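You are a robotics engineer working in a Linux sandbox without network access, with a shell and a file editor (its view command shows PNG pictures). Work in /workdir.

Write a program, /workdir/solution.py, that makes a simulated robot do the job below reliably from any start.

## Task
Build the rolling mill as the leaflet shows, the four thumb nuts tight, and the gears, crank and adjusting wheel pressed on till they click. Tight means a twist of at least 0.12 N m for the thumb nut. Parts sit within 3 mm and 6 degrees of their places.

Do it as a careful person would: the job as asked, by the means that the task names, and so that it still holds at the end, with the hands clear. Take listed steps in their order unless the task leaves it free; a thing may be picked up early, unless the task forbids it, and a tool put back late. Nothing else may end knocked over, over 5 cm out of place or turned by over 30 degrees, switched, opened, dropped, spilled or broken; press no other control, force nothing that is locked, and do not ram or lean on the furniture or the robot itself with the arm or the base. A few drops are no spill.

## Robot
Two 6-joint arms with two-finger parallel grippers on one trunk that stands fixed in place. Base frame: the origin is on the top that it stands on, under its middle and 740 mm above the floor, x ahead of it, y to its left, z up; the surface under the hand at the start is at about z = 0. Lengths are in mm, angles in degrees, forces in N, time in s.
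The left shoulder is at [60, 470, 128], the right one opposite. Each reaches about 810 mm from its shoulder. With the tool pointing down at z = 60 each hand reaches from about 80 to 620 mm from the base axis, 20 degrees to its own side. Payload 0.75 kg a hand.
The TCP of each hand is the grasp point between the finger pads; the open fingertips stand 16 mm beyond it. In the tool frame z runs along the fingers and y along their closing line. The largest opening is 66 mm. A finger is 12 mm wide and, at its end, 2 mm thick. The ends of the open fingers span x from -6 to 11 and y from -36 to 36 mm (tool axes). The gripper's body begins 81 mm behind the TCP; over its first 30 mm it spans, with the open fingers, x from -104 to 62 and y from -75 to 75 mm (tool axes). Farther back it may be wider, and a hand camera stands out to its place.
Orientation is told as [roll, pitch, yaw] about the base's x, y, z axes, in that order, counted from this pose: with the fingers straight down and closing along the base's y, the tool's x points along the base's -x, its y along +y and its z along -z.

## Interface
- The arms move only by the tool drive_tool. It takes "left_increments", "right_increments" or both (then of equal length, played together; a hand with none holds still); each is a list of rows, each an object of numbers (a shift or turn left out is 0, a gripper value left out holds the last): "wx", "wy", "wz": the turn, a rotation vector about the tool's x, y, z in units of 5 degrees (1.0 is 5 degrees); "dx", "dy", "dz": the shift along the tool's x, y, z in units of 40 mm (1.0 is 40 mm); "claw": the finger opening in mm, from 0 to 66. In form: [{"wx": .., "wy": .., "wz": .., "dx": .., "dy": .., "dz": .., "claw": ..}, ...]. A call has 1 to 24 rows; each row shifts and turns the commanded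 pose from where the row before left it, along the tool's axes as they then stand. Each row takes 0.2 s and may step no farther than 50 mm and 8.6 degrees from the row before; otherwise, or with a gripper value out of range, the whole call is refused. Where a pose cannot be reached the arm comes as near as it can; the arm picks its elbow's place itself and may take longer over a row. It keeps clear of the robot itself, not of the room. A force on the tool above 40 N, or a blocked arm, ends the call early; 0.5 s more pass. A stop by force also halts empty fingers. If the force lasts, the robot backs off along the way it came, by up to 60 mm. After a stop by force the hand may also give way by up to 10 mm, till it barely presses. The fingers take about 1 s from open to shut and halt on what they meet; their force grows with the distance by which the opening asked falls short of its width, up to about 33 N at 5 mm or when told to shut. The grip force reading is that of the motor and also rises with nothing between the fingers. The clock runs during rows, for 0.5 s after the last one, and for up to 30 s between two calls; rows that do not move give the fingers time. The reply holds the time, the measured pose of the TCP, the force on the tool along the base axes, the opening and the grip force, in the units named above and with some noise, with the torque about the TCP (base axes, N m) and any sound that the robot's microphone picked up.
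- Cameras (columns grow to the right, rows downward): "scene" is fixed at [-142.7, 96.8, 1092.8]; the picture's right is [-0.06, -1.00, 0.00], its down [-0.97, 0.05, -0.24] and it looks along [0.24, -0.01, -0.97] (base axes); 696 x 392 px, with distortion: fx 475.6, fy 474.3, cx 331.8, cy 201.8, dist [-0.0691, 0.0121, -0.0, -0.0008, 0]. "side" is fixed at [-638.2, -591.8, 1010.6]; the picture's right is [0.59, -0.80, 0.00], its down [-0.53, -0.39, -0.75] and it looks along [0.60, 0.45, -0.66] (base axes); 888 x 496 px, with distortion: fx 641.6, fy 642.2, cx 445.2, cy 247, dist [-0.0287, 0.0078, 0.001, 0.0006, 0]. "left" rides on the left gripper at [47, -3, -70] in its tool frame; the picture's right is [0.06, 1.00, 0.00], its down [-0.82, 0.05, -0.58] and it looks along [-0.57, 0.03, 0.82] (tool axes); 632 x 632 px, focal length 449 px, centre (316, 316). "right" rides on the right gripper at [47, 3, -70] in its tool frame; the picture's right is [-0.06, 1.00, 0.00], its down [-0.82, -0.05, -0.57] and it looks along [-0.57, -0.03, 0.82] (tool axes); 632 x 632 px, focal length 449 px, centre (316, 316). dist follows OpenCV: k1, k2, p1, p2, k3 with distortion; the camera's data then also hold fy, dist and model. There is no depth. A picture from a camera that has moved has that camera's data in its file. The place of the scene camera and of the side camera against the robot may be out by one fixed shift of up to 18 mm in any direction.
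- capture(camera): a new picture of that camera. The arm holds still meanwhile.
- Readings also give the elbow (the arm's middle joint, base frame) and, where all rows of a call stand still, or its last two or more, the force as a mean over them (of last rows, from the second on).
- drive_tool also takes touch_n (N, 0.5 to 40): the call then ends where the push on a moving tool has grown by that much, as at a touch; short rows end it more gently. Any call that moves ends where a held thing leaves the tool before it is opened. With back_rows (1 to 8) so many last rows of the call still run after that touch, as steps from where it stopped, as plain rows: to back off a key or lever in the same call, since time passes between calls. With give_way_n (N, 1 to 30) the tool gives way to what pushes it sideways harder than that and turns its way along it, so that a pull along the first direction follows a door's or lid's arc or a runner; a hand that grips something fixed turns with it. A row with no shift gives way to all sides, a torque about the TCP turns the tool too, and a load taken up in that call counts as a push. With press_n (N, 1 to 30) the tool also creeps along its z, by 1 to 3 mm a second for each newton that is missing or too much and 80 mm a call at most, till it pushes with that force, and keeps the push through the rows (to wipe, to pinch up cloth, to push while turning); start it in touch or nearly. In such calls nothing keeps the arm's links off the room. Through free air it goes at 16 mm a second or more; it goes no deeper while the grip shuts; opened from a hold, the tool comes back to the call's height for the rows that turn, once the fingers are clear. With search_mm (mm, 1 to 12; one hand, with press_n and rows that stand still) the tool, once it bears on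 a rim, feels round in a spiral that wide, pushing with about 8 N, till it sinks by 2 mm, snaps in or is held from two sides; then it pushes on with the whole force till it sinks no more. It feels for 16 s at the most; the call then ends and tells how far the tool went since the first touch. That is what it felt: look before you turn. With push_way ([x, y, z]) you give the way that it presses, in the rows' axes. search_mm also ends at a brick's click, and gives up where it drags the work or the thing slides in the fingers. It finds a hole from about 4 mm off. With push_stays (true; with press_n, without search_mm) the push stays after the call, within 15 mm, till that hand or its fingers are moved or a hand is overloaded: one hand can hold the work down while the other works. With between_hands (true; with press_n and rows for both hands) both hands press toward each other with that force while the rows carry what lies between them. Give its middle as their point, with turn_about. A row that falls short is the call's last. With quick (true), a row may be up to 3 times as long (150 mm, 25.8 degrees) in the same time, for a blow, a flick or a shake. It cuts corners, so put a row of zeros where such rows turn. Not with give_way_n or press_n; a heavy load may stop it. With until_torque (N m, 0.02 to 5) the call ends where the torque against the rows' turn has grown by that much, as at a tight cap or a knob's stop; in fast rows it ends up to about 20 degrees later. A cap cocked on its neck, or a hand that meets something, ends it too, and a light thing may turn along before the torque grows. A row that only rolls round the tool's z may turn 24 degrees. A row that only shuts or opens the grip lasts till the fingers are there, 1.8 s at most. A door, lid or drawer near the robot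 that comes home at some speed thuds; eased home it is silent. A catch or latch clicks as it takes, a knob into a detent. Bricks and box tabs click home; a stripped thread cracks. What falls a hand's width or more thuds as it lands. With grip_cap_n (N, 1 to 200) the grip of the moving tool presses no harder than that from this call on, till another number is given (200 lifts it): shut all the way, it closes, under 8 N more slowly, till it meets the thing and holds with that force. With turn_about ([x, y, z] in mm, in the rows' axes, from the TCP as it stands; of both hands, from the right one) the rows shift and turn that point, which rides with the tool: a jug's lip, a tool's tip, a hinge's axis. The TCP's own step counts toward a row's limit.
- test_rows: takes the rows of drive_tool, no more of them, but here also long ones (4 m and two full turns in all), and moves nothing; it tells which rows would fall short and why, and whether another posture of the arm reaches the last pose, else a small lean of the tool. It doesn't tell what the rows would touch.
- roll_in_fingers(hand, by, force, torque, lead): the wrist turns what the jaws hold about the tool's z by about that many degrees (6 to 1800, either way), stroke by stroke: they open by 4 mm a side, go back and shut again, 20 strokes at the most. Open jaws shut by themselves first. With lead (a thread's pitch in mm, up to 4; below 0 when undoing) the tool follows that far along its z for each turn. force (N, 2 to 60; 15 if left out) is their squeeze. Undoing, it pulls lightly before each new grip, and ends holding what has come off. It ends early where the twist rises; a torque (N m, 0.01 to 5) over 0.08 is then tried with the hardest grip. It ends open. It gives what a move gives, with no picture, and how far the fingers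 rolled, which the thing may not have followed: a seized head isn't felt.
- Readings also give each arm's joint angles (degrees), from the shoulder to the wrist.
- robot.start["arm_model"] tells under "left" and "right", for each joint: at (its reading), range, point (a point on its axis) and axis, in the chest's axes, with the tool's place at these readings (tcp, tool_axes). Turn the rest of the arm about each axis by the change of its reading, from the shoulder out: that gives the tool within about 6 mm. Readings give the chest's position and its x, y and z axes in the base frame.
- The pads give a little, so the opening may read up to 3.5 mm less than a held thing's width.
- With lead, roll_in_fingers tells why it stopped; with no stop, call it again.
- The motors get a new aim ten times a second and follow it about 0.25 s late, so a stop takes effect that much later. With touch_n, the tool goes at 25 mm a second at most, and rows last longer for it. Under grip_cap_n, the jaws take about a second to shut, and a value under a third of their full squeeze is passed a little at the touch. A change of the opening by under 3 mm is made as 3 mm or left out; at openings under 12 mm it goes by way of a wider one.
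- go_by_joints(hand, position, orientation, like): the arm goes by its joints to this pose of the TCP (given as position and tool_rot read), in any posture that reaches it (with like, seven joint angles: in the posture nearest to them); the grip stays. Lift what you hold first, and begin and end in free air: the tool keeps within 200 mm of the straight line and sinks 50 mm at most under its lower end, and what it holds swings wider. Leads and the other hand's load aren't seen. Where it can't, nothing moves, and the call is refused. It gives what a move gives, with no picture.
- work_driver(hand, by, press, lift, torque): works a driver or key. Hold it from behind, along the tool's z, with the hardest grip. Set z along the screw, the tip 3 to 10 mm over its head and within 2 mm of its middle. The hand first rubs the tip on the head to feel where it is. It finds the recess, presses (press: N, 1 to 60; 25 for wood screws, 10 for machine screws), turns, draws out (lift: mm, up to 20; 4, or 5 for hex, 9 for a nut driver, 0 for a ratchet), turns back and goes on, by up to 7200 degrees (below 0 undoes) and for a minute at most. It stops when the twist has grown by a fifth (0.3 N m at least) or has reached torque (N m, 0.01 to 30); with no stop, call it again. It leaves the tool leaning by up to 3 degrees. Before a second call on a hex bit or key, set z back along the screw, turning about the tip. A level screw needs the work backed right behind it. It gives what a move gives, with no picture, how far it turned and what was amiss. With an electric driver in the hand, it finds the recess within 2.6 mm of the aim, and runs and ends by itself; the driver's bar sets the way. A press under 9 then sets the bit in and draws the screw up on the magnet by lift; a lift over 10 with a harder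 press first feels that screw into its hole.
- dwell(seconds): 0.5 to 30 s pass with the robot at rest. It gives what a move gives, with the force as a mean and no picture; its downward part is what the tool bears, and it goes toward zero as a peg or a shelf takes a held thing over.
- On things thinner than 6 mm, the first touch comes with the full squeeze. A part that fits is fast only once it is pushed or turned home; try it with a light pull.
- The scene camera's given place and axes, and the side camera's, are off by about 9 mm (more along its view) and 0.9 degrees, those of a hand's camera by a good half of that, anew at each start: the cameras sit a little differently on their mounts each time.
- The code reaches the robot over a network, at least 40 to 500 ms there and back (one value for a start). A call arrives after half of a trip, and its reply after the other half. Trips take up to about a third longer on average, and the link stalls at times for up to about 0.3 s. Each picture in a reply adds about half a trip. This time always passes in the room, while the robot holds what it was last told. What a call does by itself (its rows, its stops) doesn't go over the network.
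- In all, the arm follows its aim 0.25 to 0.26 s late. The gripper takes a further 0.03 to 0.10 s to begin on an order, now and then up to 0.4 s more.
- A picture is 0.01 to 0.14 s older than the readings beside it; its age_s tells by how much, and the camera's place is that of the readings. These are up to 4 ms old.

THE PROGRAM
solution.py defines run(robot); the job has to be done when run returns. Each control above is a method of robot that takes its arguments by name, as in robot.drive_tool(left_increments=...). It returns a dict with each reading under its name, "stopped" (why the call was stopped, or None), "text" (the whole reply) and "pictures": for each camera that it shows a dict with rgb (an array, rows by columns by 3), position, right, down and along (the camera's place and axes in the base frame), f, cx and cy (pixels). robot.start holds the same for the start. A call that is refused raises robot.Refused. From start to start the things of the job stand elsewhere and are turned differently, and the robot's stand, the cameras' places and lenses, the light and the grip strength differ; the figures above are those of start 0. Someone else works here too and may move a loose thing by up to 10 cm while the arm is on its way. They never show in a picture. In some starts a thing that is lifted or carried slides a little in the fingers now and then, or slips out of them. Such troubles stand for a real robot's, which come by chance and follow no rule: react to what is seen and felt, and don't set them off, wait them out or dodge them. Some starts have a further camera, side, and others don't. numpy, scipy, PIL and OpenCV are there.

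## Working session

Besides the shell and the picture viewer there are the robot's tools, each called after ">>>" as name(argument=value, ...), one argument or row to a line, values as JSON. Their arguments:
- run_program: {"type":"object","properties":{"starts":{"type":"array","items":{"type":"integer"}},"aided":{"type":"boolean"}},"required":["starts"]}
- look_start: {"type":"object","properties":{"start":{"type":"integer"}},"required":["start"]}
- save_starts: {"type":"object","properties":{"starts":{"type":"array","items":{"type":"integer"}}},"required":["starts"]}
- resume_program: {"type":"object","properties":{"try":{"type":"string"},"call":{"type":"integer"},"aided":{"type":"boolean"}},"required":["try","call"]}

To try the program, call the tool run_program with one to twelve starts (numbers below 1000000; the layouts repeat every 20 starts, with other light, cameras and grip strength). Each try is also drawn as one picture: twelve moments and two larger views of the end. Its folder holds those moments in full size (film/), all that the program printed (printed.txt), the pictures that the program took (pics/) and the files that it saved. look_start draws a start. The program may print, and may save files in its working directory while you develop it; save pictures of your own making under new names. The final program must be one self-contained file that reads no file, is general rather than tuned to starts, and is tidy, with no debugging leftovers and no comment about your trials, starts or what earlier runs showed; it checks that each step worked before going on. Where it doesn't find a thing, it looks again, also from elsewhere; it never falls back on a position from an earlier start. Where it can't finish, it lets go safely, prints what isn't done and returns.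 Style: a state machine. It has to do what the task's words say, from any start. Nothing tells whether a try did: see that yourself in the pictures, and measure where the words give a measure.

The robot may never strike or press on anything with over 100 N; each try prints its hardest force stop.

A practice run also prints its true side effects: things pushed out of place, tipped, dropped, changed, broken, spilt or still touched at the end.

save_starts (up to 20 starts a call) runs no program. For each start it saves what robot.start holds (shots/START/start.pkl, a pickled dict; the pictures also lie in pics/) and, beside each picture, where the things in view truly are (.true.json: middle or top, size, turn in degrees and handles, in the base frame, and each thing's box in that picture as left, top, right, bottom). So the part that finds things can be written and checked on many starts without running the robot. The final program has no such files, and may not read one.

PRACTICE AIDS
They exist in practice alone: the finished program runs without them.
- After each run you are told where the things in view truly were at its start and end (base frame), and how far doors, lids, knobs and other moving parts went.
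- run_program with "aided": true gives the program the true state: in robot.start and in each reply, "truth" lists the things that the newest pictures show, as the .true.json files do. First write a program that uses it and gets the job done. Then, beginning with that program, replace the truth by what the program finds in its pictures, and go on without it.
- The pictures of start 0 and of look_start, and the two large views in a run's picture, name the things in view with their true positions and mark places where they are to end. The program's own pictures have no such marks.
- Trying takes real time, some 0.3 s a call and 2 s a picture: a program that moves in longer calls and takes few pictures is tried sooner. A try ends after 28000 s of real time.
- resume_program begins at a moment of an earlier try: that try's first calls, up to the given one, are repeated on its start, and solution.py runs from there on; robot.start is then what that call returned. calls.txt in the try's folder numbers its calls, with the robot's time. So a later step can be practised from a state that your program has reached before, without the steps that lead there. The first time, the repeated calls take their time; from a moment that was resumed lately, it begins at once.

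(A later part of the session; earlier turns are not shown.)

```bash
cd /workdir; cat src/90_machine*
```

```text
# ---------------------------------------------------------------- the state machine

HELD_DOUBT = spread(1.5, 0.4, 1.5, 1.5, 3.0, 1.5)
SEATED_DOUBT = spread(0.5, 0.5, 1.5, 0.7, 0.7, 0.7)
LEEWAY = {"lay": (2.5, 2.5), "screw": (2.5, 2.5), "press": (2.5, 4.5), "rest": (9, 3)}  # across and along the seat's axis
FULL_ROLL = 160
BINDING, TIGHT = 0.16, 0.24  # N m; a reading of the twist includes up to 0.1 of the wrist's friction
HARDEST_PUSH = 34.0
PATIENCE = 8


class Assembly:
    """Takes the leaflet's steps in order.  Each state is a method that returns the next one.

    survey > choose > reach > grasp > carry > align > insert > release > check > choose ... > finish
    A nut goes from insert by screw, rounds of stroke, lift and regrip, and tighten to release.
    A push fit goes by press, a gear by shift_grip before that, and one that sticks by wriggle.
    A setback in any state leads to recover, from there back into the step, to put_down or to
    search, and to give_up if a step has too many.
    """

    def __init__(self, robot):
        self.robot, self.bench, self.steps = robot, Bench(robot), leaflet()
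        self.hand = self.bench.hands["left"]
        self.part = self.grip = self.seat = self.origin = None
        self.setbacks = self.rounds = 0
        self.surveyed = self.bound = self.fast = False

    def run(self, state):
        while state is not None:
            try:
                state = state()
            except (Setback, self.robot.Refused) as setback:
                print(f"Setback in {state.__name__}: {setback}")
                self.setbacks += 1
                state = self.recover if self.setbacks <= PATIENCE else self.give_up

    # -------- planning

    @property
    def step(self):
        return self.steps[0]

    def use(self, hand):
        if hand is not self.hand:
            self.bench.park(self.hand)
        self.hand = hand

    def awkwardness(self, hand, poses, width, but=None, roll=0):
        """How crowded some poses of a hand are, how nearly they straighten elbow and wrist, and how far they twist the wrist."""
        cost = sum(self.bench.crowding(hand, pose, hand.hull(width), but) for pose in poses)
        if np.isinf(cost):
            return cost
        postures = np.array([hand.posture(pose) for pose in poses])
        cost += np.sum(np.maximum([36, 45] - np.abs(postures[:, [2, 4]]), 0) ** 2 / [10, 40])
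        return cost + np.sum((postures[0, [3, 5]] - [0, hand.joints.sign * roll]) ** 2) / 1600

    def sweep(self, hand):
        """The ends of the longest range over which a hand's wrist may roll at the step's seat."""
        rolls = np.arange(-FULL_ROLL, FULL_ROLL + 1, 20)
        angles = hand.joints.solve(self.bench.frame.pose @ self.step.seat @ DOWNWARD @ shift(z=-FINGERTIP), False)
        if angles is None:
            raise Setback(f"a post is out of the {hand.side} arm's reach")
        postures = [np.r_[(angles - hand.joints.local)[:5], hand.joints.sign * roll] for roll in rolls]
        gaps = self.bench.clearances(hand, postures, BODY)[:, 1:].min(axis=1)
        clear = gaps >= min(6, np.median(gaps))
        runs = [rolls[list(run)] for free, run in itertools.groupby(range(len(rolls)), clear.__getitem__) if free]
        return max(runs, key=len)[[0, -1]]

    def best_seat(self, hand, grip):
        """Of the step's equal seats, the one that suits a grip best, and its awkwardness."""
        step, options = self.step, []
        roll = self.sweep(hand)[0] + 15 if step.manner == "screw" else 0
        for seat in (step.seat @ spin for spin in alike(step.kind)):
            poses = [self.bench.frame.pose @ seat @ shift(z=height) @ grip for height in (step.early, step.reach + 8)]
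            options.append((self.awkwardness(hand, poses, HOLDS[step.kind].width + 8, self.part, roll), seat))
        return min(options, key=lambda option: option[0])

    def best_pick(self, hand):
        """The loose part of the step's kind that suits a hand best, and the grip on it; None if it reaches none."""
        hold, loose, options = HOLDS[self.step.kind], self.bench.loose(self.step.kind), []
        for upright in hold.grips():
            grips, at_seat = [spin @ upright for spin in alike(self.step.kind)], self.best_seat(hand, upright)[0]
            for part in [part for part in loose if part.parent is self.bench.frame] or loose:
                costs = [self.awkwardness(hand, [part.pose @ grip], hold.width + 14, part) for grip in grips]
                options.append((min(costs) + at_seat, part, grips[np.argmin(costs)]))
        cost, *pick = min(options, key=lambda option: option[0], default=(np.inf,))
        return None if np.isinf(cost) else pick

    # -------- where the part is

    def before_grip(self, height):
        """The tool's pose so far short of its grip on the part."""
        return self.part.pose @ shift(z=height) @ self.grip

    def before_seat(self, height):
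        """The tool's pose that holds the part so far short of its seat."""
        return self.bench.frame.pose @ self.seat @ shift(z=height) @ inverse(self.part.local)

    def off_seat(self):
        """Where the part is, in its seat's axes."""
        return to_twist(inverse(self.bench.frame.pose @ self.seat) @ self.part.pose)

    def before_nut(self, height):
        """The tool's pose, rolled back for a stroke, so far short of its grip on the nut on its thread."""
        return self.bench.frame.pose @ self.seat @ shift(z=max(self.off_seat()[2] - 3, 1) + height) @ self.grip

    @property
    def way(self):
        return -(self.bench.frame.pose @ self.seat)[:3, 2]

    @property
    def guided(self):
        """Whether the part is on its posts or its shaft."""
        if self.seat is None or self.part not in self.bench.things:
            return False
        return np.hypot(*self.off_seat()[:2]) < 12 and self.off_seat()[2] < self.step.reach + 2

    @property
    def gripped(self):
        return -5 < self.hand.width - HOLDS[self.part.kind].width < 2.5

    @property
    def held_doubt(self):
        return carried(self.grip) @ HELD_DOUBT @ carried(self.grip).T

    def lost(self, why):
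        self.bench.forget(self.part)
        return Setback(f"the {self.part.kind.name} {why}")

    def spot(self):
        """A new look at the part where it lies."""
        if not self.bench.sight(self.bench.view(self.hand), self.hand, self.part, PUSHED_DOUBT):
            raise self.lost("is not where it was")

    def feel(self, view):
        """Sees how the part lies in the fingers, where it may have slid."""
        self.part.fade(1.0, 0.05 * self.held_doubt)
        if not (self.gripped and self.bench.sight(view, self.hand, self.part, 6 * self.held_doubt)):
            raise Setback(f"the {self.part.kind.name} is not seen in the fingers")

    def watch(self):
        """A new look at the held part and at the mill."""
        view = self.bench.view(self.hand)
        self.feel(view)
        self.bench.sight_mill(view, self.hand)

    def lean(self, force):
        """Pushes with a force in the seat's axes, from the point on its axis that the part has reached."""
        posture = self.hand.posture(self.before_seat(self.off_seat()[2]), self.hand.wanted)
        self.hand.bear((self.bench.frame.pose @ self.seat)[:3, :3] @ force, posture)

    # -------- states: fetching a part

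    def survey(self):
        """Finds the frame and the parts, and learns each arm's errors."""
        for side in ("right", "left"):
            self.use(self.bench.hands[side])
            self.bench.calibrate(self.hand)
            self.bench.take_stock(self.hand)
        self.surveyed = True
        return self.search

    def search(self):
        """Looks for missing parts, from new sides after each setback."""
        bench = self.bench
        for spot in bench.lookouts():
            if not any(map(bench.missing, STOCK)):
                break
            self.use(bench.hands["left" if spot[1] > 0 else "right"])
            bench.look_for_strays(self.hand, spot, self.setbacks)
        return self.choose

    def choose(self):
        """Picks the part for the next step and the way to grip it."""
        self.part, self.seat, self.fast = None, None, False
        if not self.steps:
            return self.finish
        hand = self.bench.hands[self.step.side]
        pick = self.best_pick(hand)
        if pick is None and self.step.manner == "screw":
            self.steps.insert(0, handover("right" if hand.side == "left" else "left"))
            return self.choose
        if pick is None:
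            raise Setback(f"there is no {self.step.kind.name} within reach")
        self.use(hand)
        self.part, self.grip = pick
        return self.reach

    def reach(self):
        """Brings the open fingers down round the part, looking again on the way."""
        bench, hand, part = self.bench, self.hand, self.part
        bench.travel(hand, bench.roomiest(hand, [self.before_grip(height) for height in (70, 55, 44, 36)]), claw=66)
        part.fade(1.0, spread(2, 2, 0, 0, 0, 3))
        self.spot()
        hand.glide(self.before_grip(30), claw=HOLDS[part.kind].width + 14)
        hand.creep([self.before_grip(23)])
        self.spot()
        hand.creep([self.before_grip(height) for height in (16, 9, 4, 0)])
        return self.grasp

    def grasp(self):
        """Shuts the fingers on the part, lifts it, and sees how it lies in them."""
        hand, part = self.hand, self.part
        hand.grip(0)
        if not self.gripped:
            raise self.lost("is not between the fingers")
        self.origin, hand.held, hand.heard = part.pose, part, ""
        part.attach(hand.tool, inverse(self.grip), self.held_doubt)
        hand.glide(shift(*30 * self.origin[:3, 2]) @ hand.tool.pose)
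        hand.tool.fade(0.7, 0.5 * SLACK_DOUBT)
        self.feel(self.bench.view(hand))
        return self.carry

    # -------- states: building it in

    def carry(self):
        """Takes the part to just before its place."""
        bench, hand = self.bench, self.hand
        self.seat, self.rounds = self.best_seat(hand, inverse(self.part.local))[1], 0
        bench.travel(hand, bench.roomiest(hand, [self.before_seat(self.step.reach + spare) for spare in (28, 22, 16, 11, 6)]))
        return self.align

    def align(self):
        """Lines the part up as it advances to just before its guide."""
        hand, stroke = self.hand, self.step.stroke
        for tries_left in (3, 2, 1, 0):
            for gaps in ((78, 56, 36, 22, 16, 12), (9, 6, 3.5, 1.2)):
                self.watch()
                hand.creep([self.before_seat(stroke + gap) for gap in gaps if stroke + gap < self.off_seat()[2] - 1])
            if np.hypot(*self.off_seat()[:2]) < 1.1 or not tries_left:
                return self.insert
            hand.glide(self.before_seat(stroke + 20), step=8, learn=0)

    def insert(self):
        """Slides the part along its guide to its seat."""
        hand, step = self.hand, self.step
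        hand.feed(self.before_seat(step.stroke - 4 if step.manner == "screw" else step.early), self.way)
        if step.manner == "press" and hand.clicked:
            return self.press
        self.watch()
        depth, state = {"screw": (step.stroke + 2, self.screw), "press": (5, self.press)}.get(
            step.manner, (step.early + 4, self.release))
        if self.off_seat()[2] < depth:
            return self.shift_grip if step.kind is GEAR else state
        if step.manner == "press" and self.rounds < 3:
            return self.wriggle
        raise Setback(f"the {step.kind.name} is held up on its way in")

    def wriggle(self):
        """Frees a part that sticks on its shaft: pushes straight, then leans to each side in turn."""
        height, self.rounds = self.off_seat()[2], self.rounds + 1
        for force in ((0, 0, -2), (0, 0, -4), (2, 0, -5), (-2, 0, -5), (0, 2, -5), (0, -2, -5)):
            self.lean(force)
            if self.hand.clicked or self.off_seat()[2] < height - 2.5:
                self.lean((0, 0, 0))
                return self.insert
        self.hand.relax()
        raise Setback(f"the {self.step.kind.name} sticks on its shaft")

    def shift_grip(self):
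        """Moves the fingertips from a gear's rim to its face, where they neither slip nor meet the blocks."""
        hand, height = self.hand, self.off_seat()[2]
        hand.relax()
        hand.grip(HOLDS[GEAR].width + 8)
        self.part.local = self.part.local @ shift(z=HOLDS[GEAR].tip - GEAR_FACE)
        hand.glide(self.before_seat(height + 4), step=4, learn=0)
        hand.grip(HUB_WIDTH + 2.5)
        hand.feed(self.before_seat(0), self.way)
        return self.press

    def press(self):
        """Pushes harder and harder till the part clicks home, but not on once the mill gives way."""
        hand = self.hand
        for force in range(2, 40, 2):
            if hand.clicked or -hand.felt @ self.way > HARDEST_PUSH or self.off_seat()[2] < -4.5:
                break
            self.lean((0, 0, -force))
        self.fast = hand.clicked
        if not self.fast:
            hand.relax()
            raise Setback(f"the {self.part.kind.name} does not click")
        return self.release

    def screw(self):
        """Leaves the nut to its thread."""
        self.hand.bear(1.5 * self.way)
        self.part.attach(self.bench.frame, self.seat @ shift(z=self.off_seat()[2]), SEATED_DOUBT)
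        self.hand.held = None
        return self.stroke

    def stroke(self):
        """Turns the nut till the wrist is at its end or the nut binds; slowly where it may."""
        hand, self.rounds = self.hand, self.rounds + 1
        if self.rounds > 16:
            self.rounds = 0
            raise Setback("the thumb nut does not come tight")
        pace = 8 if self.off_seat()[2] < 2.4 else 24
        self.bound = "torque" in (hand.roll(self.sweep(hand)[1] - hand.rolled, pace, until_torque=BINDING) or "")
        return self.lift

    def lift(self):
        """Opens the fingers and takes them up off the nut."""
        hand = self.hand
        hand.grip(HOLDS[NUT].width + 12)
        hand.rest()
        hand.glide(raised(hand.tool.pose, 16), learn=0)
        hand.tool.fade(0.7, 0.5 * SLACK_DOUBT)
        return self.regrip

    def regrip(self):
        """Rolls the hand back above the nut, sees how far that has got, and takes it again."""
        bench, hand = self.bench, self.hand
        bench.travel(hand, self.before_nut(22), claw=HOLDS[NUT].width + 12)
        view = bench.view(hand)
        self.part.fade(1.0, spread(0.1, 0.1, 1.5, 0.1, 0.1, 0))
        bench.sight_mill(view, hand)
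        if not bench.sight(view, hand, self.part, 9 * SEATED_DOUBT) or np.hypot(*self.off_seat()[:2]) > 3:
            return self.check
        hand.creep([self.before_nut(height) for height in (15, 8, 3.5, 0)])
        hand.grip(0)
        if not self.gripped:
            raise Setback("the thumb nut is not between the fingers")
        return self.tighten if self.bound else self.stroke

    def tighten(self):
        """Twists a nut that has bound as hard as the pads can, which they do only as they climb a ridge of it."""
        hand, proofs = self.hand, 0
        for _ in range(14):
            hand.roll(4.5, 2)
            proofs += hand.twist > TIGHT
            self.fast = proofs > 1 and self.off_seat()[2] < 3
            if self.fast:
                return self.release
        return self.stroke

    def release(self):
        """Lets go of the part, and backs the fingers off along its guide."""
        hand, part, step = self.hand, self.part, self.step
        height = self.off_seat()[2]
        if hand.held:
            hand.relax()
            stays = step.manner in ("screw", "press") and not self.fast
            part.attach(self.bench.frame, self.seat @ shift(z=height * stays), SEATED_DOUBT)
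        hand.held = None
        hand.grip(HOLDS[part.kind].width + 10)
        hand.glide(shift(*-max(step.reach + 8 - height, 20) * self.way) @ hand.tool.pose)
        hand.tool.fade(0.7, 0.5 * SLACK_DOUBT)
        return self.check

    def check(self):
        """Sees that the part sits in its place; a click or a tight twist counts for more than a poor picture."""
        part, manner = self.part, self.step.manner
        self.hand.grip(66)
        seen = self.bench.inspect(self.hand, part, 9 * SEATED_DOUBT) and self.off_seat()[2] > -6
        off, (across, along) = self.off_seat(), LEEWAY[manner]
        placed = seen and np.hypot(*off[:2]) < across and abs(off[2]) < along
        if self.fast:
            if not placed:
                part.attach(self.bench.frame, self.seat, SEATED_DOUBT)
        elif not seen:
            raise self.lost("is not seen in its place")
        elif not placed or manner in ("screw", "press"):
            raise Setback(f"the {part.kind.name} is not home")
        part.built_in, self.setbacks = manner != "rest", 0
        self.steps.pop(0)
        return self.choose

    def finish(self):
        self.bench.park(self.hand)
        print("The rolling mill is built.")

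    # -------- states: setbacks

    def recover(self):
        """Backs the hand off; then goes on with the part that it still holds, or sees where that has got to."""
        bench, hand, part = self.bench, self.hand, self.part
        hand.rest()
        if hand.held and self.guided:
            self.fast = self.step.manner == "press" and hand.clicked
            if self.fast or not self.gripped:
                return self.release
        if hand.held and not self.gripped:
            hand.held = None
            bench.forget(part)
        if hand.held is None and hand.width < 60:
            hand.grip(min(max(hand.width, 22) + 10, 66))
        if hand.held and self.guided:
            hand.glide(self.before_seat(self.step.reach + 12), step=6, learn=0)
        elif hand.tool.pose[2, 3] < 220:
            hand.glide(shift(*25 * (-hand.tool.pose[:3, 2])) @ hand.tool.pose)
        if not self.surveyed:
            return self.survey
        unsure = bench.frame_moved
        if unsure:
            bench.calibrate(hand)
        if hand.held:
            return self.carry if self.setbacks % 3 else self.put_down
        if self.guided and self.step.manner == "screw" and not self.fast:
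            return self.regrip
        return self.check if self.guided and (unsure or self.fast) else self.search

    def put_down(self):
        """Sets the held part back where it came from."""
        hand, part = self.hand, self.part
        place, way = self.origin @ inverse(part.local), -self.origin[:3, 2]
        self.bench.travel(hand, shift(*-36 * way) @ place)
        hand.creep([shift(*-height * way) @ place for height in (24, 14)])
        hand.feed(place, way)
        hand.relax()
        hand.grip(min(hand.width + 12, 66))
        hand.held = None
        part.attach(None, self.origin, RESTING_DOUBT)
        hand.glide(shift(*-36 * way) @ place)
        return self.choose

    def give_up(self):
        """Lets go safely, takes the hand clear, and tells what is left to do."""
        hand = self.hand
        hand.rest()
        with contextlib.suppress(Setback, self.robot.Refused):
            if hand.held and self.gripped:
                if self.guided:
                    hand.glide(self.before_seat(self.step.reach + 12), step=6, learn=0)
                self.put_down()
        with contextlib.suppress(Setback, self.robot.Refused):
            hand.grip(min(hand.width + 12, 66))
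            hand.glide(hand.tool.pose @ shift(z=-25))
            self.bench.park(hand)
        left = [step.kind.name for step in self.steps if step.manner != "rest"]
        print("Not done: " + ", ".join(left) if left else "The rolling mill is built, but the arm is not parked.")


def run(robot):
    assembly = Assembly(robot)
    assembly.run(assembly.survey)
```

```bash
cd /workdir; cat dev/t_stray.py dev/landings.py dev/x_drop.py dev/hooks.py dev/x_run.py dev/build.py
```

```text
exec(open('/workdir/dev/landings.py').read().rsplit("if __name__",1)[0])
ATT=[turn(Y,a) for a in (0,45,90,135,180)]+[turn(X,a) for a in (-90,90)]
PATCH=np.array([(0,0,10)]+[(7*np.cos(a),7*np.sin(a),10) for a in range(6)])
def grid(low,high,z):
    return np.array([(x,y,z) for x in np.arange(low[0],high[0],3) for y in np.arange(low[1],high[1],3)])
def ledges(b,spot,r=150):
    spots=[grid(spot-r,spot+r,TRAY_FLOOR)]
    for t in b.things:
        spots+=[apply(t.pose,grid(lo-9,hi+9,hi[2])) for lo,hi in t.kind.shape.boxes]
    spots=np.vstack(spots); spots=spots[np.linalg.norm((spots-spot)[:,:2],axis=1)<r]
    return spots[np.all([s.distance(spots)>5 for s in b.fixtures],axis=0)]
def distinct(kind,ranked,most,crowd=99):
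    out=[];mids=np.zeros((0,3))
    for p in ranked:
        mid=apply(p,kind.shape.middle); gaps=np.linalg.norm(mids-mid,axis=1)
        near=[q for q,g in zip(out,gaps) if g<6]
        if (gaps<15).sum()<crowd and not any(p[:3,2]@q[:3,2]>.94 and (kind.period<180 or abs(p[:3,0]@q[:3,0])>.94) for q in near):
            out.append(p); mids=np.vstack([mids,mid])
            if len(out)==most: break
    return out
def mute(v):
    for shape,pose in v.standing:
        for u in v.project(apply(pose,v.visible(shape,pose)[0])): cv2.circle(v.field,tuple(map(int,u+.5)),4,(0,0),-1)
def seeds(v,kind,spots,most=60):
    shape=kind.shape
    spots=spots[v.coloured(kind.colour,spots[:,None]+PATCH)]; spots=spots[~v.hidden(spots+10*Z)]
    tiles=np.unique(spots[:,:2]//100,axis=0,return_inverse=True)[1].ravel(); found=[]
    st=[shape.grounded(turn(Z,a)@t) for t in ATT for a in range(0,360,10)]
    scores=np.zeros((len(st),len(spots)))
    for k in set(tiles):
        here=tiles==k; mid=spots[here].mean(0); steps=spots[here]-mid
        for i,s in enumerate(st):
            pose=shift(*mid)@s; e=shape.outline(v.eye(pose))
            scores[i,here]=v.scan(shape,pose,e,np.hstack([steps@pose[:3,:3],0*steps]),70)*len(e[2])**.3
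    order=np.argsort(-scores,axis=None)[:6000]
    ranked=(shift(*spots[j])@st[i] for i,j in zip(*np.unravel_index(order,scores.shape)))
    return distinct(kind,ranked,most,5),(len(spots),len(set(tiles)))
LOOSE=spread(8,8,8,15,15,15); C=.42
def merit(f): return f.seen*(f.score-C) if f.seen>60 else -50
def about(kind,pose,twist):
    return pose@shift(*kind.shape.middle)@from_twist(twist)@shift(*-kind.shape.middle)
def ok(v,kind,f):
    core=apply(f.pose,kind.shape.core)
    return f.seen>60 and -7<kind.shape.lowest(f.pose) and v.coloured(kind.colour,core) and all(s.distance(apply(inverse(p),core)).min()>-2 for s,p in v.standing)
def refine(v,kind,poses):
    fits=[]; k=0
    for rnd in range(4):
        for p in poses:
            f=v.fit(kind.shape,p,LOOSE,blurs=(4,3,2.5,2,1.5,1,1,.8))
            if ok(v,kind,f): fits.append(f)
        fits.sort(key=merit,reverse=True)
        best=distinct(kind,[f.pose for f in fits],5,2)
        poses=[]
        for p in best:
            for t in [(0,0,0,0,a,0) for a in (90,180,-90)]+[(0,0,0,0,0,180)]+list(DRAWS[k:k+8]*[1.5,1.5,1.5,14,14,14]): poses.append(about(kind,p,np.array(t,float)))
            k+=8
    return fits
def targets(c,b):
    known=[t.pose[:3,3]+t.pose[:3,:3]@t.kind.shape.middle for t in b.things if t.kind.name==c['kind']]
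    return [t for t in c['truth'] if t['name']==c['kind'] and all(np.linalg.norm(np.array(t['centre'])-k)>(8 if 'roller' not in c['kind'] else 25) for k in known)]
def load(c):
    m=state(c['state']); b=m.bench; h=m.hand; p=pic(c['pic']); v=b.view(h,(p,h.joints.read)); b.stage(v,h); return m,b,h,v
def centre(kind,pose):
    return apply(pose,{YOKE:16*Z,PLAIN:14.7*X,GROOVED:6.3*X,NUT:7*Z,GEAR:7*Z,BEARING:10*Z,PRESSURE:10.5*Z,SPACER:16.5*Z}.get(kind,0*Z))
def tilt(kind,pose): return np.degrees(np.arccos(pose[2,0 if kind in(PLAIN,GROOVED) else 2]))
def draw(v,kind,pose,name):
    im=cv2.resize((255*(v.rgb/255.)**.7).astype(np.uint8),None,fx=2,fy=2,interpolation=cv2.INTER_CUBIC)
    for u in v.project(apply(pose,v.visible(kind.shape,pose)[0])): cv2.circle(im,tuple(map(int,(u+.5)*2)),1,(0,255,0),-1)
    u=v.project(apply(pose,kind.shape.middle))*2; im=cv2.getRectSubPix(im,(300,300),tuple(map(float,u)))
    cv2.imwrite(name,im[::-1,::-1,::-1])
if __name__=='__main__':
    cs=cases()[int(sys.argv[1])::int(sys.argv[2])]; os.makedirs('/tmp/st',exist_ok=True)
    for c in cs:
        m,b,h,v=load(c); kind=m.part.kind; t0=time.time(); mute(v)
        cache='/tmp/st/%s_%d.pkl'%(c['run'][-2:],c['call'])
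        if os.path.exists(cache): ps,info=pickle.load(open(cache,'rb'))
        else: ps,info=seeds(v,kind,ledges(b,b.last_lost)); pickle.dump((ps,info),open(cache,'wb'))
        ts=targets(c,b); t1=time.time()
        fits=refine(v,kind,ps)
        def err(p): return min([(np.linalg.norm(centre(kind,p)-t['centre']),t['tilt']) for t in ts] or [(99,0)])
        s='%s %3d %-15s %s %.0f+%.0fs seeds %s'%(c['run'][-2:],c['call'],c['kind'],info,t1-t0,time.time()-t1,[i for i,p in enumerate(ps) if err(p)[0]<12][:3])
        top=distinct(kind,[f.pose for f in fits],2,1)
        for p in top:
            f=[f for f in fits if f.pose is p][0]; s+=' | %.2f %3.0f m%3.0f err %.0f tilt %.0f/%.0f'%(f.score,f.seen,merit(f),err(p)[0],tilt(kind,p),err(p)[1])
        if top: draw(v,kind,top[0],'/tmp/st/%s_%03d.png'%(c['run'][-2:],c['call']))
        print(s,flush=True)
exec(open('/workdir/dev/offline.py').read())
import sys
def cases(pattern='031'):
    out=[]
    for run in sorted(glob.glob('/workdir/runs/%s_start*'%pattern)):
        caps=captures(run); prev=None
        for f in sorted(glob.glob(run+'/t0*.json')):
            c=int(os.path.basename(f)[1:5]); d=json.load(open(f))
            out.append(dict(run=run,call=c,kind=d['kind'],truth=d['truth'],pic=caps[c],state=run+'/s%04d_search.bin'%c))
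    return out
if __name__=='__main__':
    ims=[]; last=None; seen={}
    for c in cases():
        m=state(c['state']); b=m.bench
        key=(c['run'],tuple(b.last_lost))
        if key==last: continue
        last=key
        known=[t.pose[:2,3] for t in b.things if t.kind.name==c['kind']]+seen.get((c['run'],c['kind']),[])
        ts=[t for t in c['truth'] if t['name']==c['kind'] and all(np.linalg.norm(np.array(t['centre'][:2])-k)>6 for k in known)]
        t=min(ts,key=lambda t:np.linalg.norm(np.array(t['centre'][:2])-b.last_lost[:2]),default=None)
        v=View(pic(c['pic']),m.hand.camera.pose)
        if t: seen.setdefault((c['run'],c['kind']),[]).append(np.array(t['centre'][:2]))
        print(c['run'][-2:],c['call'],c['kind'],b.last_lost[:2].round(),(t['centre'],t['tilt']) if t else None)
import json
def let_fall(m,rng):
    """dev only: carry as usual, but open the fingers on the way"""
    bench,hand=m.bench,m.hand
    m.seat=m.best_seat(hand,inverse(m.part.local))[1]
    goal=bench.roomiest(hand,[m.before_seat(m.step.reach+s) for s in (28,22,16,11,6)])
    path=bench.route(hand,goal); k=int(min(rng.integers(3,8),len(path)-3)); rows=[]
    for posture in path[:k+3]: rows+=hand.rows_to(posture)
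    rows[min(k,len(rows)-2)]['claw']=min(hand.width+12,66); hand.send(rows); log('LET FALL',m.part.kind.name,'row',k,'at',m.part.pose[:3,3])
def prep(m):
    rng=np.random.default_rng(int(m.robot.start['pictures']['scene']['rgb'].sum()))
    m.survey(); steps=leaflet()
    for order in (rng.permutation([0,1,3,6,7,8]),rng.permutation([2,11,12,11,13,14,15,16])):
        for i in order:
            m.steps=[steps[i]]
            try:
                m.choose(); m.reach(); m.grasp(); let_fall(m,rng)
                m.hand.rest(); m.hand.held=None; m.bench.forget(m.part); m.hand.grip(66)
                spot=m.bench.last_lost; n=0
                for swing,distance in itertools.product((0,40,-40,80,-80),(270,)):
                    shot=m.bench.look_from(m.hand,spot,distance,m.bench.bearing(m.hand,spot)+swing,-22)
                    if shot is None: continue
                    view=m.bench.view(m.hand,shot)
                    for t in m.bench.things: m.bench.sight(view,m.hand,t,PUSHED_DOUBT if t is not m.bench.frame else None)
                    save_state(m,'search'); json.dump(dict(kind=m.part.kind.name,truth=DBG['truth']),open('t%04d.json'%DBG['calls'],'w')); n+=1
                    if n==2: break
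            except (Setback,m.robot.Refused) as e:
                log('skip',e); h=m.hand; h.rest(); h.grip(66); h.held=None; h.glide(raised(h.tool.pose,40))
    m.steps=[]; return m.finish
def run(robot): dev_run(robot,lambda r: machine(r,prep))
# ======== dev hooks
import time, pickle, traceback, os
np.set_printoptions(precision=2,suppress=True,linewidth=200)
LOG=open('log.txt','w'); T0=time.time(); DBG=dict(n=0,view=None,truth=None,calls=0,items=[],shots=[])
def log(*a):
    print('[%4d %4.0f]'%(DBG['calls'],time.time()-T0),*a,file=LOG,flush=True)
class Spy:
    def __init__(s,r): s._r=r; s.start=r.start; s.Refused=r.Refused; DBG['truth']=r.start.get('truth')
    def __getattr__(s,n):
        f=getattr(s._r,n)
        def g(**k):
            DBG['calls']+=1
            r=f(**k)
            if r.get('truth'): DBG['truth']=r['truth']
            extra=[l for l in r['text'].splitlines() if not l.startswith(('t:','left_','right_','chest','left joints','right joints','truth'))]
            if extra and n!='capture': log('  <%s>'%n,' | '.join(extra)[:400])
            DBG['last']=r
            return r
        return g
def flush_view():
    v=DBG['view']
    if v is None: return
    im=cv2.resize((255*(v.rgb/255.)**.7).astype(np.uint8),None,fx=1.5,fy=1.5,interpolation=cv2.INTER_CUBIC)
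    for c in cv2.findContours(v.blind,cv2.RETR_LIST,cv2.CHAIN_APPROX_SIMPLE)[0]: cv2.polylines(im,[(c*1.5).astype(np.int32)],True,(0,80,255),1)
    for px,t in DBG['items']:
        for u,k in zip(px,t):
            q=(u+.5)*1.5-.5; cv2.circle(im,(int(q[0]*8),int(q[1]*8)),5,(0,255,0) if k>.5 else (255,0,255),-1,cv2.LINE_8,3)
    cv2.imwrite('v%04d.jpg'%v.call,im[::-1,::-1,::-1],[1,88]); DBG['items']=[]; DBG['view']=None
def mark(v,shape,pose):
    P,A,rows=v.visible(shape,pose)
    if len(P):
        px,n,_,_=v.linearise(pose,P,A); DBG['items'].append((px,v.match(px,n,shape.table[rows,13],.8)[1]))
def wrap(cls,name):
    def deco(fn):
        old=getattr(cls,name); setattr(cls,name,lambda *a,**k: fn(old,*a,**k)); return fn
    return deco
@wrap(Hand,'view')
def _(old,self,*a):
    flush_view(); v=old(self,*a); v.call=DBG['calls']; DBG['view']=v; return v
@wrap(View,'locate')
def _(old,self,shape,prior,doubt):
    f=old(self,shape,prior,doubt); DBG.setdefault('fits',[]).append((f,prior)); return f
@wrap(Bench,'sight')
def _(old,self,view,hand,thing,*a,**k):
    DBG['fits']=[]; r=old(self,view,hand,thing,*a,**k); fs=DBG['fits']; (f,prior),more=fs[0],''
    if len(fs)>1:
        more='alt %.2f'%fs[1][0].score
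        if fs[1][0].seen>100 and fs[1][0].score>max(f.score+2.6/np.sqrt(fs[1][0].seen),thing.kind.least-.1): more='STRAYED (narrow %.2f)'%f.score; f=fs[1][0]
    if r is not None: mark(view,thing.kind.shape,f.pose); log('   sight',hand.side[0],thing.kind.name,r,'%.2f %4.0f'%(f.score,f.seen),to_twist(inverse(prior)@f.pose),more)
    return r
@wrap(Bench,'place')
def _(old,self,hand,t,fit,*a,**k):
    mark(DBG['view'],t.kind.shape,fit.pose); old(self,hand,t,fit,*a,**k)
    log('   admit',t.kind.name,'%.2f %4.0f'%(fit.score,fit.seen),t.pose[:3,3],'%.1f'%heading(t.pose))
@wrap(Hand,'roll')
def _(old,self,*a,**k):
    r=old(self,*a,**k); m=DBG['m']
    log('   roll claw 0 -> %.0f'%self.rolled,'T %.2f'%self.twist,'w',self.width,'F',self.felt,'tips',tips(m),'nut %.1f'%m.off_seat()[2],'t',DBG['last']['t']); return r
def tips(m): return apply(inverse(m.bench.frame.pose@m.seat)@m.hand.tool.pose,np.array([PAD,0,FINGERTIP])).round(1)
@wrap(Hand,'bear')
def _(old,self,f,*a):
    old(self,f,*a); m=DBG['m']; log('   bear %.0f'%np.linalg.norm(f),'F',self.felt,m.off_seat() if m.seat is not None else '')
@wrap(Hand,'creep')
def _(old,self,goals,*a,**k):
    r=old(self,goals,*a,**k)
    if goals:
        w=np.eye(4) if self.held is None else self.held.local
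        log('   creep',self.side[0],len(goals),'off',to_twist(inverse(goals[-1]@w)@self.tool.pose@w).round(1))
    return r
@wrap(Bench,'travel')
def _(old,self,hand,goal,*a,**k):
    r=old(self,hand,goal,*a,**k); log('   travel',hand.side[0],goal[:3,3],'off',to_twist(inverse(goal)@hand.tool.pose),'q',hand.joints.read.round(0)); return r
def dev_run(robot,main):
    try: main(Spy(robot))
    except Exception:
        log(traceback.format_exc()); print(traceback.format_exc()[-900:])
    finally: flush_view(); print('real %.0f s, %d calls'%(time.time()-T0,DBG['calls']))
@wrap(Hand,'drive')
def _(old,self,*a,**k):
    try: return old(self,*a,**k)
    finally:
        r=DBG['last']; ARM.append((DBG['calls'],self.side,DBG.get('state'),self.held.kind.name if self.held else None,self.wanted+self.lead+self.slack-self.sag(self.wanted),self.joints.read,np.sign(self.slack),self.wanted,r.get(self.side+'_wrist_force'),r.get(self.side+'_wrist_torque'),self.lead))
        if DBG.get('feeding'): log('     feed lag',to_twist(inverse(self.pose_at(self.wanted)@self.held.local)@self.tool.pose@self.held.local).round(1) if self.held else '','dq',(self.wanted-self.joints.read).round(1),'F',r.get(self.side+'_wrist_force'))
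ARM=[]
@wrap(Hand,'feed')
def _(old,self,goal,*a,**k):
    DBG['feeding']=1
    try: r=old(self,goal,*a,**k)
    finally: DBG['feeding']=0
    return r
@wrap(Hand,'grip')
def _(old,self,w):
    old(self,w); m=DBG['m']; log('   grip',w,'->',self.width,DBG['last'].get(self.side+'_gripper_force'),tips(m) if DBG.get('state') in('lift','regrip') else '')
import io, sys, types, base64, zlib
def _shared():
    d={n:v for n,v in globals().items() if isinstance(v,(Kind,type))}
    return d
def save_state(m,name):
    ids={id(v):n for n,v in _shared().items() if isinstance(v,Kind)}
    objs=[]; index={}
    class P(pickle.Pickler):
        def persistent_id(s,o):
            if id(o) in ids: return ('g',ids[id(o)])
            if isinstance(o,Spy): return ('robot',)
            if isinstance(o,(Assembly,Bench,Belief,Node,Hand,Step)):
                if id(o) not in index: index[id(o)]=len(objs); objs.append(o)
                return ('o',index[id(o)],type(o).__name__)
    blobs=[]; index[id(m)]=0; objs.append(m)
    while len(blobs)<len(objs):
        f=io.BytesIO(); P(f).dump({k:v for k,v in vars(objs[len(blobs)]).items() if k not in('fixtures',)}); blobs.append(f.getvalue())
    open('s%04d_%s.bin'%(DBG['calls'],name),'wb').write(zlib.compress(pickle.dumps((name,blobs))))
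def load_state(robot,data):
    name,blobs=pickle.loads(zlib.decompress(base64.b64decode(data))); fresh=Assembly(robot); objs={0:fresh}
    class U(pickle.Unpickler):
        def persistent_load(s,p):
            if p[0]=='g': return globals()[p[1]]
            if p[0]=='robot': return robot
            if p[1] not in objs: c=globals()[p[2]]; objs[p[1]]=c.__new__(c)
            return objs[p[1]]
    like={Assembly:dict(vars(fresh),surveyed=True),Bench:dict(vars(fresh.bench)),Hand:dict(vars(fresh.bench.hands['left']),adrift=False,mounted=True),Thing:dict(vars(Thing(Belief(),NUT)))}
    for i,b in enumerate(blobs):
        d=U(io.BytesIO(b)).load(); vars(objs[i]).update({**like.get(type(objs[i]),{}),**d})
    new=leaflet(); rest=[s for s in fresh.steps if s.manner=='rest']; n=len(fresh.steps)-len(rest)
    fresh.steps=[handover(s.side) for s in rest]+new[len(new)-n:]
    return fresh,getattr(fresh,name)
STATES='survey search choose reach grasp carry align insert wriggle shift_grip press screw stroke lift regrip tighten release check finish recover put_down give_up'.split()
def _state(name):
    old=getattr(Assembly,name)
    def f(m):
        DBG['state']=name; extra=''
        if name in('choose','carry','align','insert','screw','press','recover','search','reach'): save_state(m,name)
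        if m.part is not None and m.part.parent is m.hand.tool: extra='inhand %s'%to_twist(m.part.local@m.grip)
        if m.part is not None and m.seat is not None and name in('insert','screw','press','release','choose'): extra+=' off seat %s'%m.off_seat()
        if name not in('stroke','lift','regrip'): log('==',name,m.step.kind.name if m.steps else '',extra)
        try: return old(m)
        except Exception as e:
            log('SETBACK',name,m.step.kind.name if m.steps else '',repr(e))
            if DBG.get('halt') and DBG['halt'](m): print('halted',name,e); return None
            raise
    f.__name__=name; setattr(Assembly,name,f)
for _n in STATES: _state(_n)
def machine(robot,prepare=None):
    if 'STATE' in globals(): m,st=load_state(robot,STATE); DBG['calls']=STATE_CALL
    else: m=Assembly(robot); st=m.survey
    DBG['m']=m
    if prepare: st=prepare(m) or st
    try: m.run(st)
    finally: pickle.dump(ARM,open('arm.pkl','wb'))
def run(robot): dev_run(robot,machine)
"""build.py [dev files...] [runs/X/sNNNN_state.bin]: src/* (+ dev hooks) -> solution.py"""
import glob,sys,base64,os
s=''.join(open(f).read().rstrip()+'\n\n\n' for f in sorted(glob.glob('/workdir/src/*.py')))
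for f in sys.argv[1:]:
    if f.endswith('.bin'): s+='STATE=%r\nSTATE_CALL=%d\n'%(base64.b64encode(open(f,'rb').read()),int(os.path.basename(f)[1:5]))
    else: s+=open('/workdir/dev/'+f).read()+'\n\n'
open('/workdir/solution.py','w').write(s.rstrip()+'\n')
print(len(s.splitlines()),'lines')
```

```bash
cd /workdir; cat dev/offline.py dev/ed.py dev/mock.py; OMP_NUM_THREADS=1 python3 dev/landings.py
```

```text
"""offline: load a saved state of a run.  from offline import *"""
import glob,pickle,base64,json,os
os.chdir('/tmp')
exec(''.join(open(f).read()+'\n\n' for f in sorted(glob.glob('/workdir/src/*.py'))))
exec(open('/workdir/dev/hooks.py').read())
class R: start=pickle.load(open('/workdir/shots/0/start.pkl','rb')); Refused=Exception
def state(f): return load_state(R,base64.b64encode(open(f,'rb').read()))[0]
def pic(f):
    d=json.load(open(f[:-4]+'.json')); d['rgb']=cv2.imread(f)[...,::-1].copy(); return d
def captures(run):
    """call number -> picture file, for the captures of a (resumed) run"""
    calls=[int(l.split()[0]) for l in open(run+'/calls.txt') if 'capture' in l]
    pics=sorted(glob.glob(run+'/pics/*.png'),key=lambda f:int(os.path.basename(f).split('_')[0]))
    return dict(zip(calls[::-1],pics[::-1]))
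def reading(h,p,like=None):
    pose=shift(*p['position']); pose[:3,:3]=Rotation.from_matrix(np.column_stack([p[w] for w in('right','down','along')])).as_matrix()
    return h.joints.nearest(pose@inverse(turn(Z,h.joints.sign*LENS_SKEW)@LENS),h.joints.read if like is None else like)
def merged(bench):
    s=Shape(1.7); 
    for t in bench.things:
        if t is bench.frame or (t.built_in and t.kind not in(NUT,GEAR)):
            T=inverse(bench.frame.pose)@t.pose; a=t.kind.shape.table.copy()
            a[:,:3]=apply(T,a[:,:3]); a[:,3:6]=a[:,3:6]@T[:3,:3].T; a[:,6:9]=a[:,6:9]@T[:3,:3].T; a[:,12]+=0 if not s.runs else s.runs[-1][:,12].max()+1
            s.runs.append(a)
    return s
def sub(f,a,b):
    import glob
    f=glob.glob('/workdir/src/'+f+'*')[0] if f[:2].isdigit() else '/workdir/'+f
    s=open(f).read(); assert s.count(a)==1,(f,s.count(a),a); open(f,'w').write(s.replace(a,b))
"""dry run on a kinematic mock: reach, clearance and code errors on all layouts"""
import glob,json,sys,time
exec(''.join(open(f).read()+'\n\n' for f in sorted(glob.glob('/workdir/src/*.py'))))
np.set_printoptions(precision=1,suppress=True,linewidth=200)
import pickle
DBG={'last':{'t':0,'left_wrist_force':0,'right_wrist_force':0}}
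def log(*a): pass
NAMES={k.name:k for k in STOCK}
def layout(n):
    seen={}
    for f in sorted(glob.glob(f'/workdir/shots/{n}/pics/*.true.json')):
        for t in json.load(open(f))['things']: seen[(t['name'],tuple(t['centre']))]=t
    out=[]; gears=[]
    for t in seen.values():
        x,y,_=t['centre']
        if t['name']=='mill frame': out.append((FRAME,shift(x,y,0)@turn(Z,t['yaw'])))
        else:
            k=NAMES[t['name']]; yaw=t['yaw']
            if k in(PLAIN,GROOVED): yaw=(yaw%90)-180 if (yaw%90)>45 else (yaw%90)-90; T=shift(x,y,22)@turn(Z,yaw)@shift(-15 if k is PLAIN else -6)
            else: T=shift(x,y,6)@turn(Z,yaw)
            out.append((k,T))
            if k is GEAR: gears.append(T)
    g=max(gears,key=lambda T:T[1,3]); ref=inverse(shift(154.1,-167.4,6)@turn(Z,-96.5))
    out+=[(CRANK,g@ref@shift(91.1,-174.5,6)@turn(Z,-96.5)),(WHEEL,g@ref@shift(134.5,-304.3,6))]
    return out
class Robot:
    Refused=type('Refused',(Exception,),{})
    def __init__(s,n): s.start=pickle.load(open(f'/workdir/shots/{n}/start.pkl','rb')); s.n=0
    def reply(s,text=''):
        s.n+=1; r={'stopped':None,'text':text+'heard: click'}
        for side,h in s.m.bench.hands.items():
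            q=h.wanted; T=h.joints.place(q)
            r[side+'_joint angles']=np.insert(q,2,0); r[side+'_position']=T[:3,3]; r[side+'_tool_rot']=Rotation.from_matrix((T@DOWNWARD)[:3,:3]).as_euler('xyz',degrees=True)
            r[side+'_wrist_force']=r[side+'_wrist_torque']=[0,0,0]; r[side+'_grip_width']=s.w.get(side,66)
        return r
    w={}
    def drive_tool(s,**k):
        for side in('left','right'):
            for row in k.get(side+'_increments',[]):
                if 'claw' in row: s.w[side]=row['claw'] or HOLDS[s.m.part.kind].width
        return s.reply()
    def dwell(s,**k): return s.reply()
    def go_by_joints(s,**k): return s.reply()
    def roll_in_fingers(s,**k): return s.reply('the twist rose tight')
Bench.view=lambda s,h,shot=None:None
Hand.photo=lambda s:(None,None)
Bench.sight=lambda s,*a,**k:True
old_route=Bench.route
def route(s,hand,goal):
    p=old_route(s,hand,goal); c=s.clearances(hand,p,hand.hull()); e=s.clearances(hand,[hand.wanted,p[-1]],hand.hull()).min(0)
    short=np.minimum(e-1,MARGIN)-c.min(0)
    if c.min()<7: NOTES.append('route %s %s col%d gap %.0f (ends %.0f)'%(M.state,M.step.kind.name[:6] if M.steps else '',c.min(0).argmin(),c.min(),e[c.min(0).argmin()]))
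    return p
Bench.route=route
if __name__=='__main__':
  verbose='-v' in sys.argv
  for n in [int(a) for a in sys.argv[1:] if a!='-v'] or range(20):
    r=Robot(n); M=r.m=Assembly(r); b=M.bench; NOTES=[]; t0=time.time(); M.state='park'
    for k,T in layout(n): b.things.append(Thing(b.belief,k)); b.things[-1].local=T
    b.frame=[t for t in b.things if t.kind is FRAME][0]
    for h in b.hands.values(): b.park(h)
    M.hand=b.hands['left']; st=M.choose; minq3=180
    while st:
        M.state=st.__name__; h=M.hand; minq3=min(minq3,h.wanted[2])
        if M.state in('grasp','release','screw'):
            c=b.clearances(h,[h.wanted],h.hull(HOLDS[M.part.kind].width+(14 if M.state=='grasp' else 10))[:len(BODY)+24],M.part)[0]
            c[1]+=6
            if verbose: print(' ',M.state,M.step.kind.name,h.side,'q',h.wanted.round(0),'gap %.1f col %d'%(c.min(),c.argmin()),'body %.0f'%b.clearances(h,[h.wanted],BODY)[0].min())
            elif c.min()<(-2.5 if M.state=='release' else 2) or c[2:5].min()<7: NOTES.append('%s %s gap %.1f col%d'%(M.state,M.step.kind.name[:6],c.min(),c.argmin()))
        if M.state=='grasp' and M.part.kind in(GEAR,CRANK,WHEEL): NOTES.append('%s%.0f'%(M.part.kind.name[0],np.degrees(np.arccos(-M.grip[2,2]))))
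        if M.state=='insert' and M.step.manner=='press' and M.part.kind is not WHEEL: NOTES.append('q45 %.0f %.0f'%tuple(h.wanted[3:5]))
        if M.state=='stroke':
            sw=tuple(map(int,M.sweep(h)))
            if sw!=(-160,160) or h.rolled>-100: NOTES.append('sweep %s from %.0f'%(sw,h.rolled))
            M.part.local=M.seat; M.fast=True; st=M.release
        try: st=st()
        except Setback as e: NOTES.append('SETBACK %s %s %s'%(M.state,M.step.kind.name,e)); break
    print(n,b.frame.pose[:2,3],'%.0f'%heading(b.frame.pose),'calls',r.n,'q3 %.0f'%minq3,'%.0fs'%(time.time()-t0),NOTES,flush=True)
61 52 bottom bearing [138. 178.] ([94.0, 215.0, 31.0], 34)
61 71 pressure block [174. 103.] ([159.0, 74.0, 19.0], 93)
61 90 bottom bearing [177. 187.] ([155.0, 269.0, 15.0], 90)
61 109 yoke [240. 118.] ([247.0, 172.0, 29.0], 0)
61 128 pressure block [112. 113.] ([103.0, 101.0, 11.0], 180)
61 147 spacer bearing [183.  91.] ([183.0, 124.0, 9.0], 90)
61 167 gear [ 180. -104.] ([175.0, -126.0, 17.0], 16)
61 186 thumb nut [ 88. -98.] ([64.0, -112.0, 20.0], 0)
61 205 thumb nut [  88. -138.] ([51.0, -170.0, 13.0], 0)
61 224 gear [ 230. -121.] ([224.0, -131.0, 13.0], 0)
61 243 thumb nut [  73. -176.] ([44.0, -218.0, 13.0], 0)
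61 262 adjusting wheel [ 201. -100.] None
61 281 crank [ 89. -77.] None
61 300 plain roller [234. -83.] ([246.0, -178.0, 22.0], 90)
64 56 bottom bearing [178. 152.] ([129.0, 183.0, 15.0], 90)
64 75 yoke [244. 111.] ([255.0, 166.0, 27.0], 6)
64 94 bottom bearing [190. 177.] ([185.0, 285.0, 15.0], 90)
64 113 pressure block [116.  86.] ([99.0, 122.0, 9.0], 90)
64 132 pressure block [195.  80.] ([181.0, 109.0, 11.0], 180)
64 151 spacer bearing [202. 147.] ([188.0, 190.0, 23.0], 0)
64 171 thumb nut [  89. -135.] ([54.0, -165.0, 13.0], 0)
64 190 crank [239. -95.] None
64 221 thumb nut [ 106. -121.] ([75.0, -127.0, 13.0], 0)
64 240 gear [ 291. -139.] ([249.0, -163.0, 13.0], 0)
64 259 adjusting wheel [171. -58.] None
64 278 thumb nut [  60. -148.] ([43.0, -185.0, 13.0], 0)
64 297 gear [208. -73.] ([139.0, -96.0, 12.0], 132)
66 53 pressure block [143. 112.] ([140.0, 140.0, 22.0], 16)
66 72 bottom bearing [148. 115.] ([140.0, 182.0, 16.0], 0)
66 91 yoke [225. 117.] ([227.0, 162.0, 29.0], 2)
66 110 spacer bearing [183. 117.] ([157.0, 154.0, 32.0], 41)
66 129 bottom bearing [194. 118.] ([197.0, 185.0, 15.0], 90)
66 148 pressure block [118.  90.] ([59.0, 92.0, 11.0], 180)
66 168 thumb nut [ 127. -141.] ([109.0, -144.0, 13.0], 180)
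66 201 plain roller [220. -98.] ([232.0, -176.0, 24.0], 98)
69 48 pressure block [174. 123.] ([162.0, 152.0, 24.0], 0)
69 67 pressure block [144. 110.] ([163.0, 169.0, 15.0], 90)
69 86 spacer bearing [162. 155.] ([160.0, 187.0, 41.0], 0)
69 105 bottom bearing [161. 146.] ([142.0, 221.0, 16.0], 180)
69 124 yoke [230. 165.] ([237.0, 196.0, 29.0], 0)
69 143 bottom bearing [176. 141.] ([181.0, 242.0, 22.0], 88)
69 163 thumb nut [  94. -151.] ([55.0, -167.0, 13.0], 0)
69 182 adjusting wheel [ 170. -103.] None
69 202 crank [142. -33.] None
69 221 thumb nut [108. -75.] ([165.0, -76.0, 10.0], 90)
69 240 gear [111. -29.] ([138.0, -26.0, 7.0], 180)
69 259 gear [ 248. -111.] ([224.0, -151.0, 18.0], 19)
69 278 thumb nut [  87. -126.] ([58.0, -150.0, 16.0], 90)
69 297 plain roller [231. -53.] ([272.0, -123.0, 19.0], 86)
72 54 yoke [242. 175.] ([246.0, 208.0, 26.0], 5)
72 73 pressure block [189. 102.] ([161.0, 132.0, 14.0], 48)
72 92 spacer bearing [174. 111.] ([175.0, 146.0, 24.0], 45)
72 111 bottom bearing [192. 137.] ([186.0, 194.0, 16.0], 0)
72 130 pressure block [ 97. 109.] ([79.0, 97.0, 11.0], 180)
72 149 bottom bearing [ 87. 173.] ([88.0, 197.0, 15.0], 90)
72 169 gear [ 165. -145.] ([137.0, -161.0, 13.0], 0)
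72 188 adjusting wheel [173. -81.] None
72 207 thumb nut [  83. -110.] ([43.0, -141.0, 13.0], 0)
72 226 thumb nut [  78. -147.] ([44.0, -161.0, 13.0], 0)
72 245 gear [112. -91.] ([111.0, -93.0, 7.0], 180)
72 264 thumb nut [  63. -154.] ([28.0, -197.0, 13.0], 0)
72 294 plain roller [263. -82.] ([186.0, -246.0, 22.0], 90)
75 49 pressure block [147.  82.] ([152.0, 135.0, 11.0], 0)
75 68 yoke [215. 103.] ([234.0, 158.0, 29.0], 0)
75 87 pressure block [122. 100.] ([101.0, 106.0, 11.0], 180)
75 106 bottom bearing [ 70. 203.] ([56.0, 267.0, 15.0], 90)
75 125 bottom bearing [165. 201.] ([159.0, 250.0, 49.0], 0)
75 144 spacer bearing [170. 105.] ([162.0, 177.0, 15.0], 90)
75 164 thumb nut [  91. -105.] ([76.0, -168.0, 13.0], 0)
75 183 thumb nut [  80. -134.] ([43.0, -76.0, 10.0], 90)
75 202 thumb nut [  83. -114.] ([44.0, -156.0, 13.0], 0)
75 233 plain roller [173. -44.] ([200.0, -97.0, 26.0], 76)
75 260 adjusting wheel [154. -72.] None
75 279 gear [ 138. -127.] ([128.0, -146.0, 13.0], 0)
77 52 spacer bearing [189. 118.] ([194.0, 164.0, 23.0], 0)
77 71 bottom bearing [182. 138.] ([195.0, 214.0, 15.0], 90)
78 50 bottom bearing [193. 121.] ([185.0, 190.0, 34.0], 11)
78 69 bottom bearing [168. 157.] ([141.0, 215.0, 15.0], 90)
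78 88 spacer bearing [178. 112.] ([171.0, 169.0, 25.0], 24)
78 107 yoke [235. 155.] ([237.0, 188.0, 29.0], 0)
78 126 pressure block [114.  93.] ([103.0, 113.0, 11.0], 0)
78 169 adjusting wheel [ 176. -128.] None
78 201 plain roller [219. -39.] ([219.0, -96.0, 25.0], 77)
78 220 thumb nut [  60. -166.] ([33.0, -209.0, 13.0], 0)
78 239 thumb nut [ 104. -136.] ([52.0, -135.0, 17.0], 152)
78 259 crank [141. -41.] None
```

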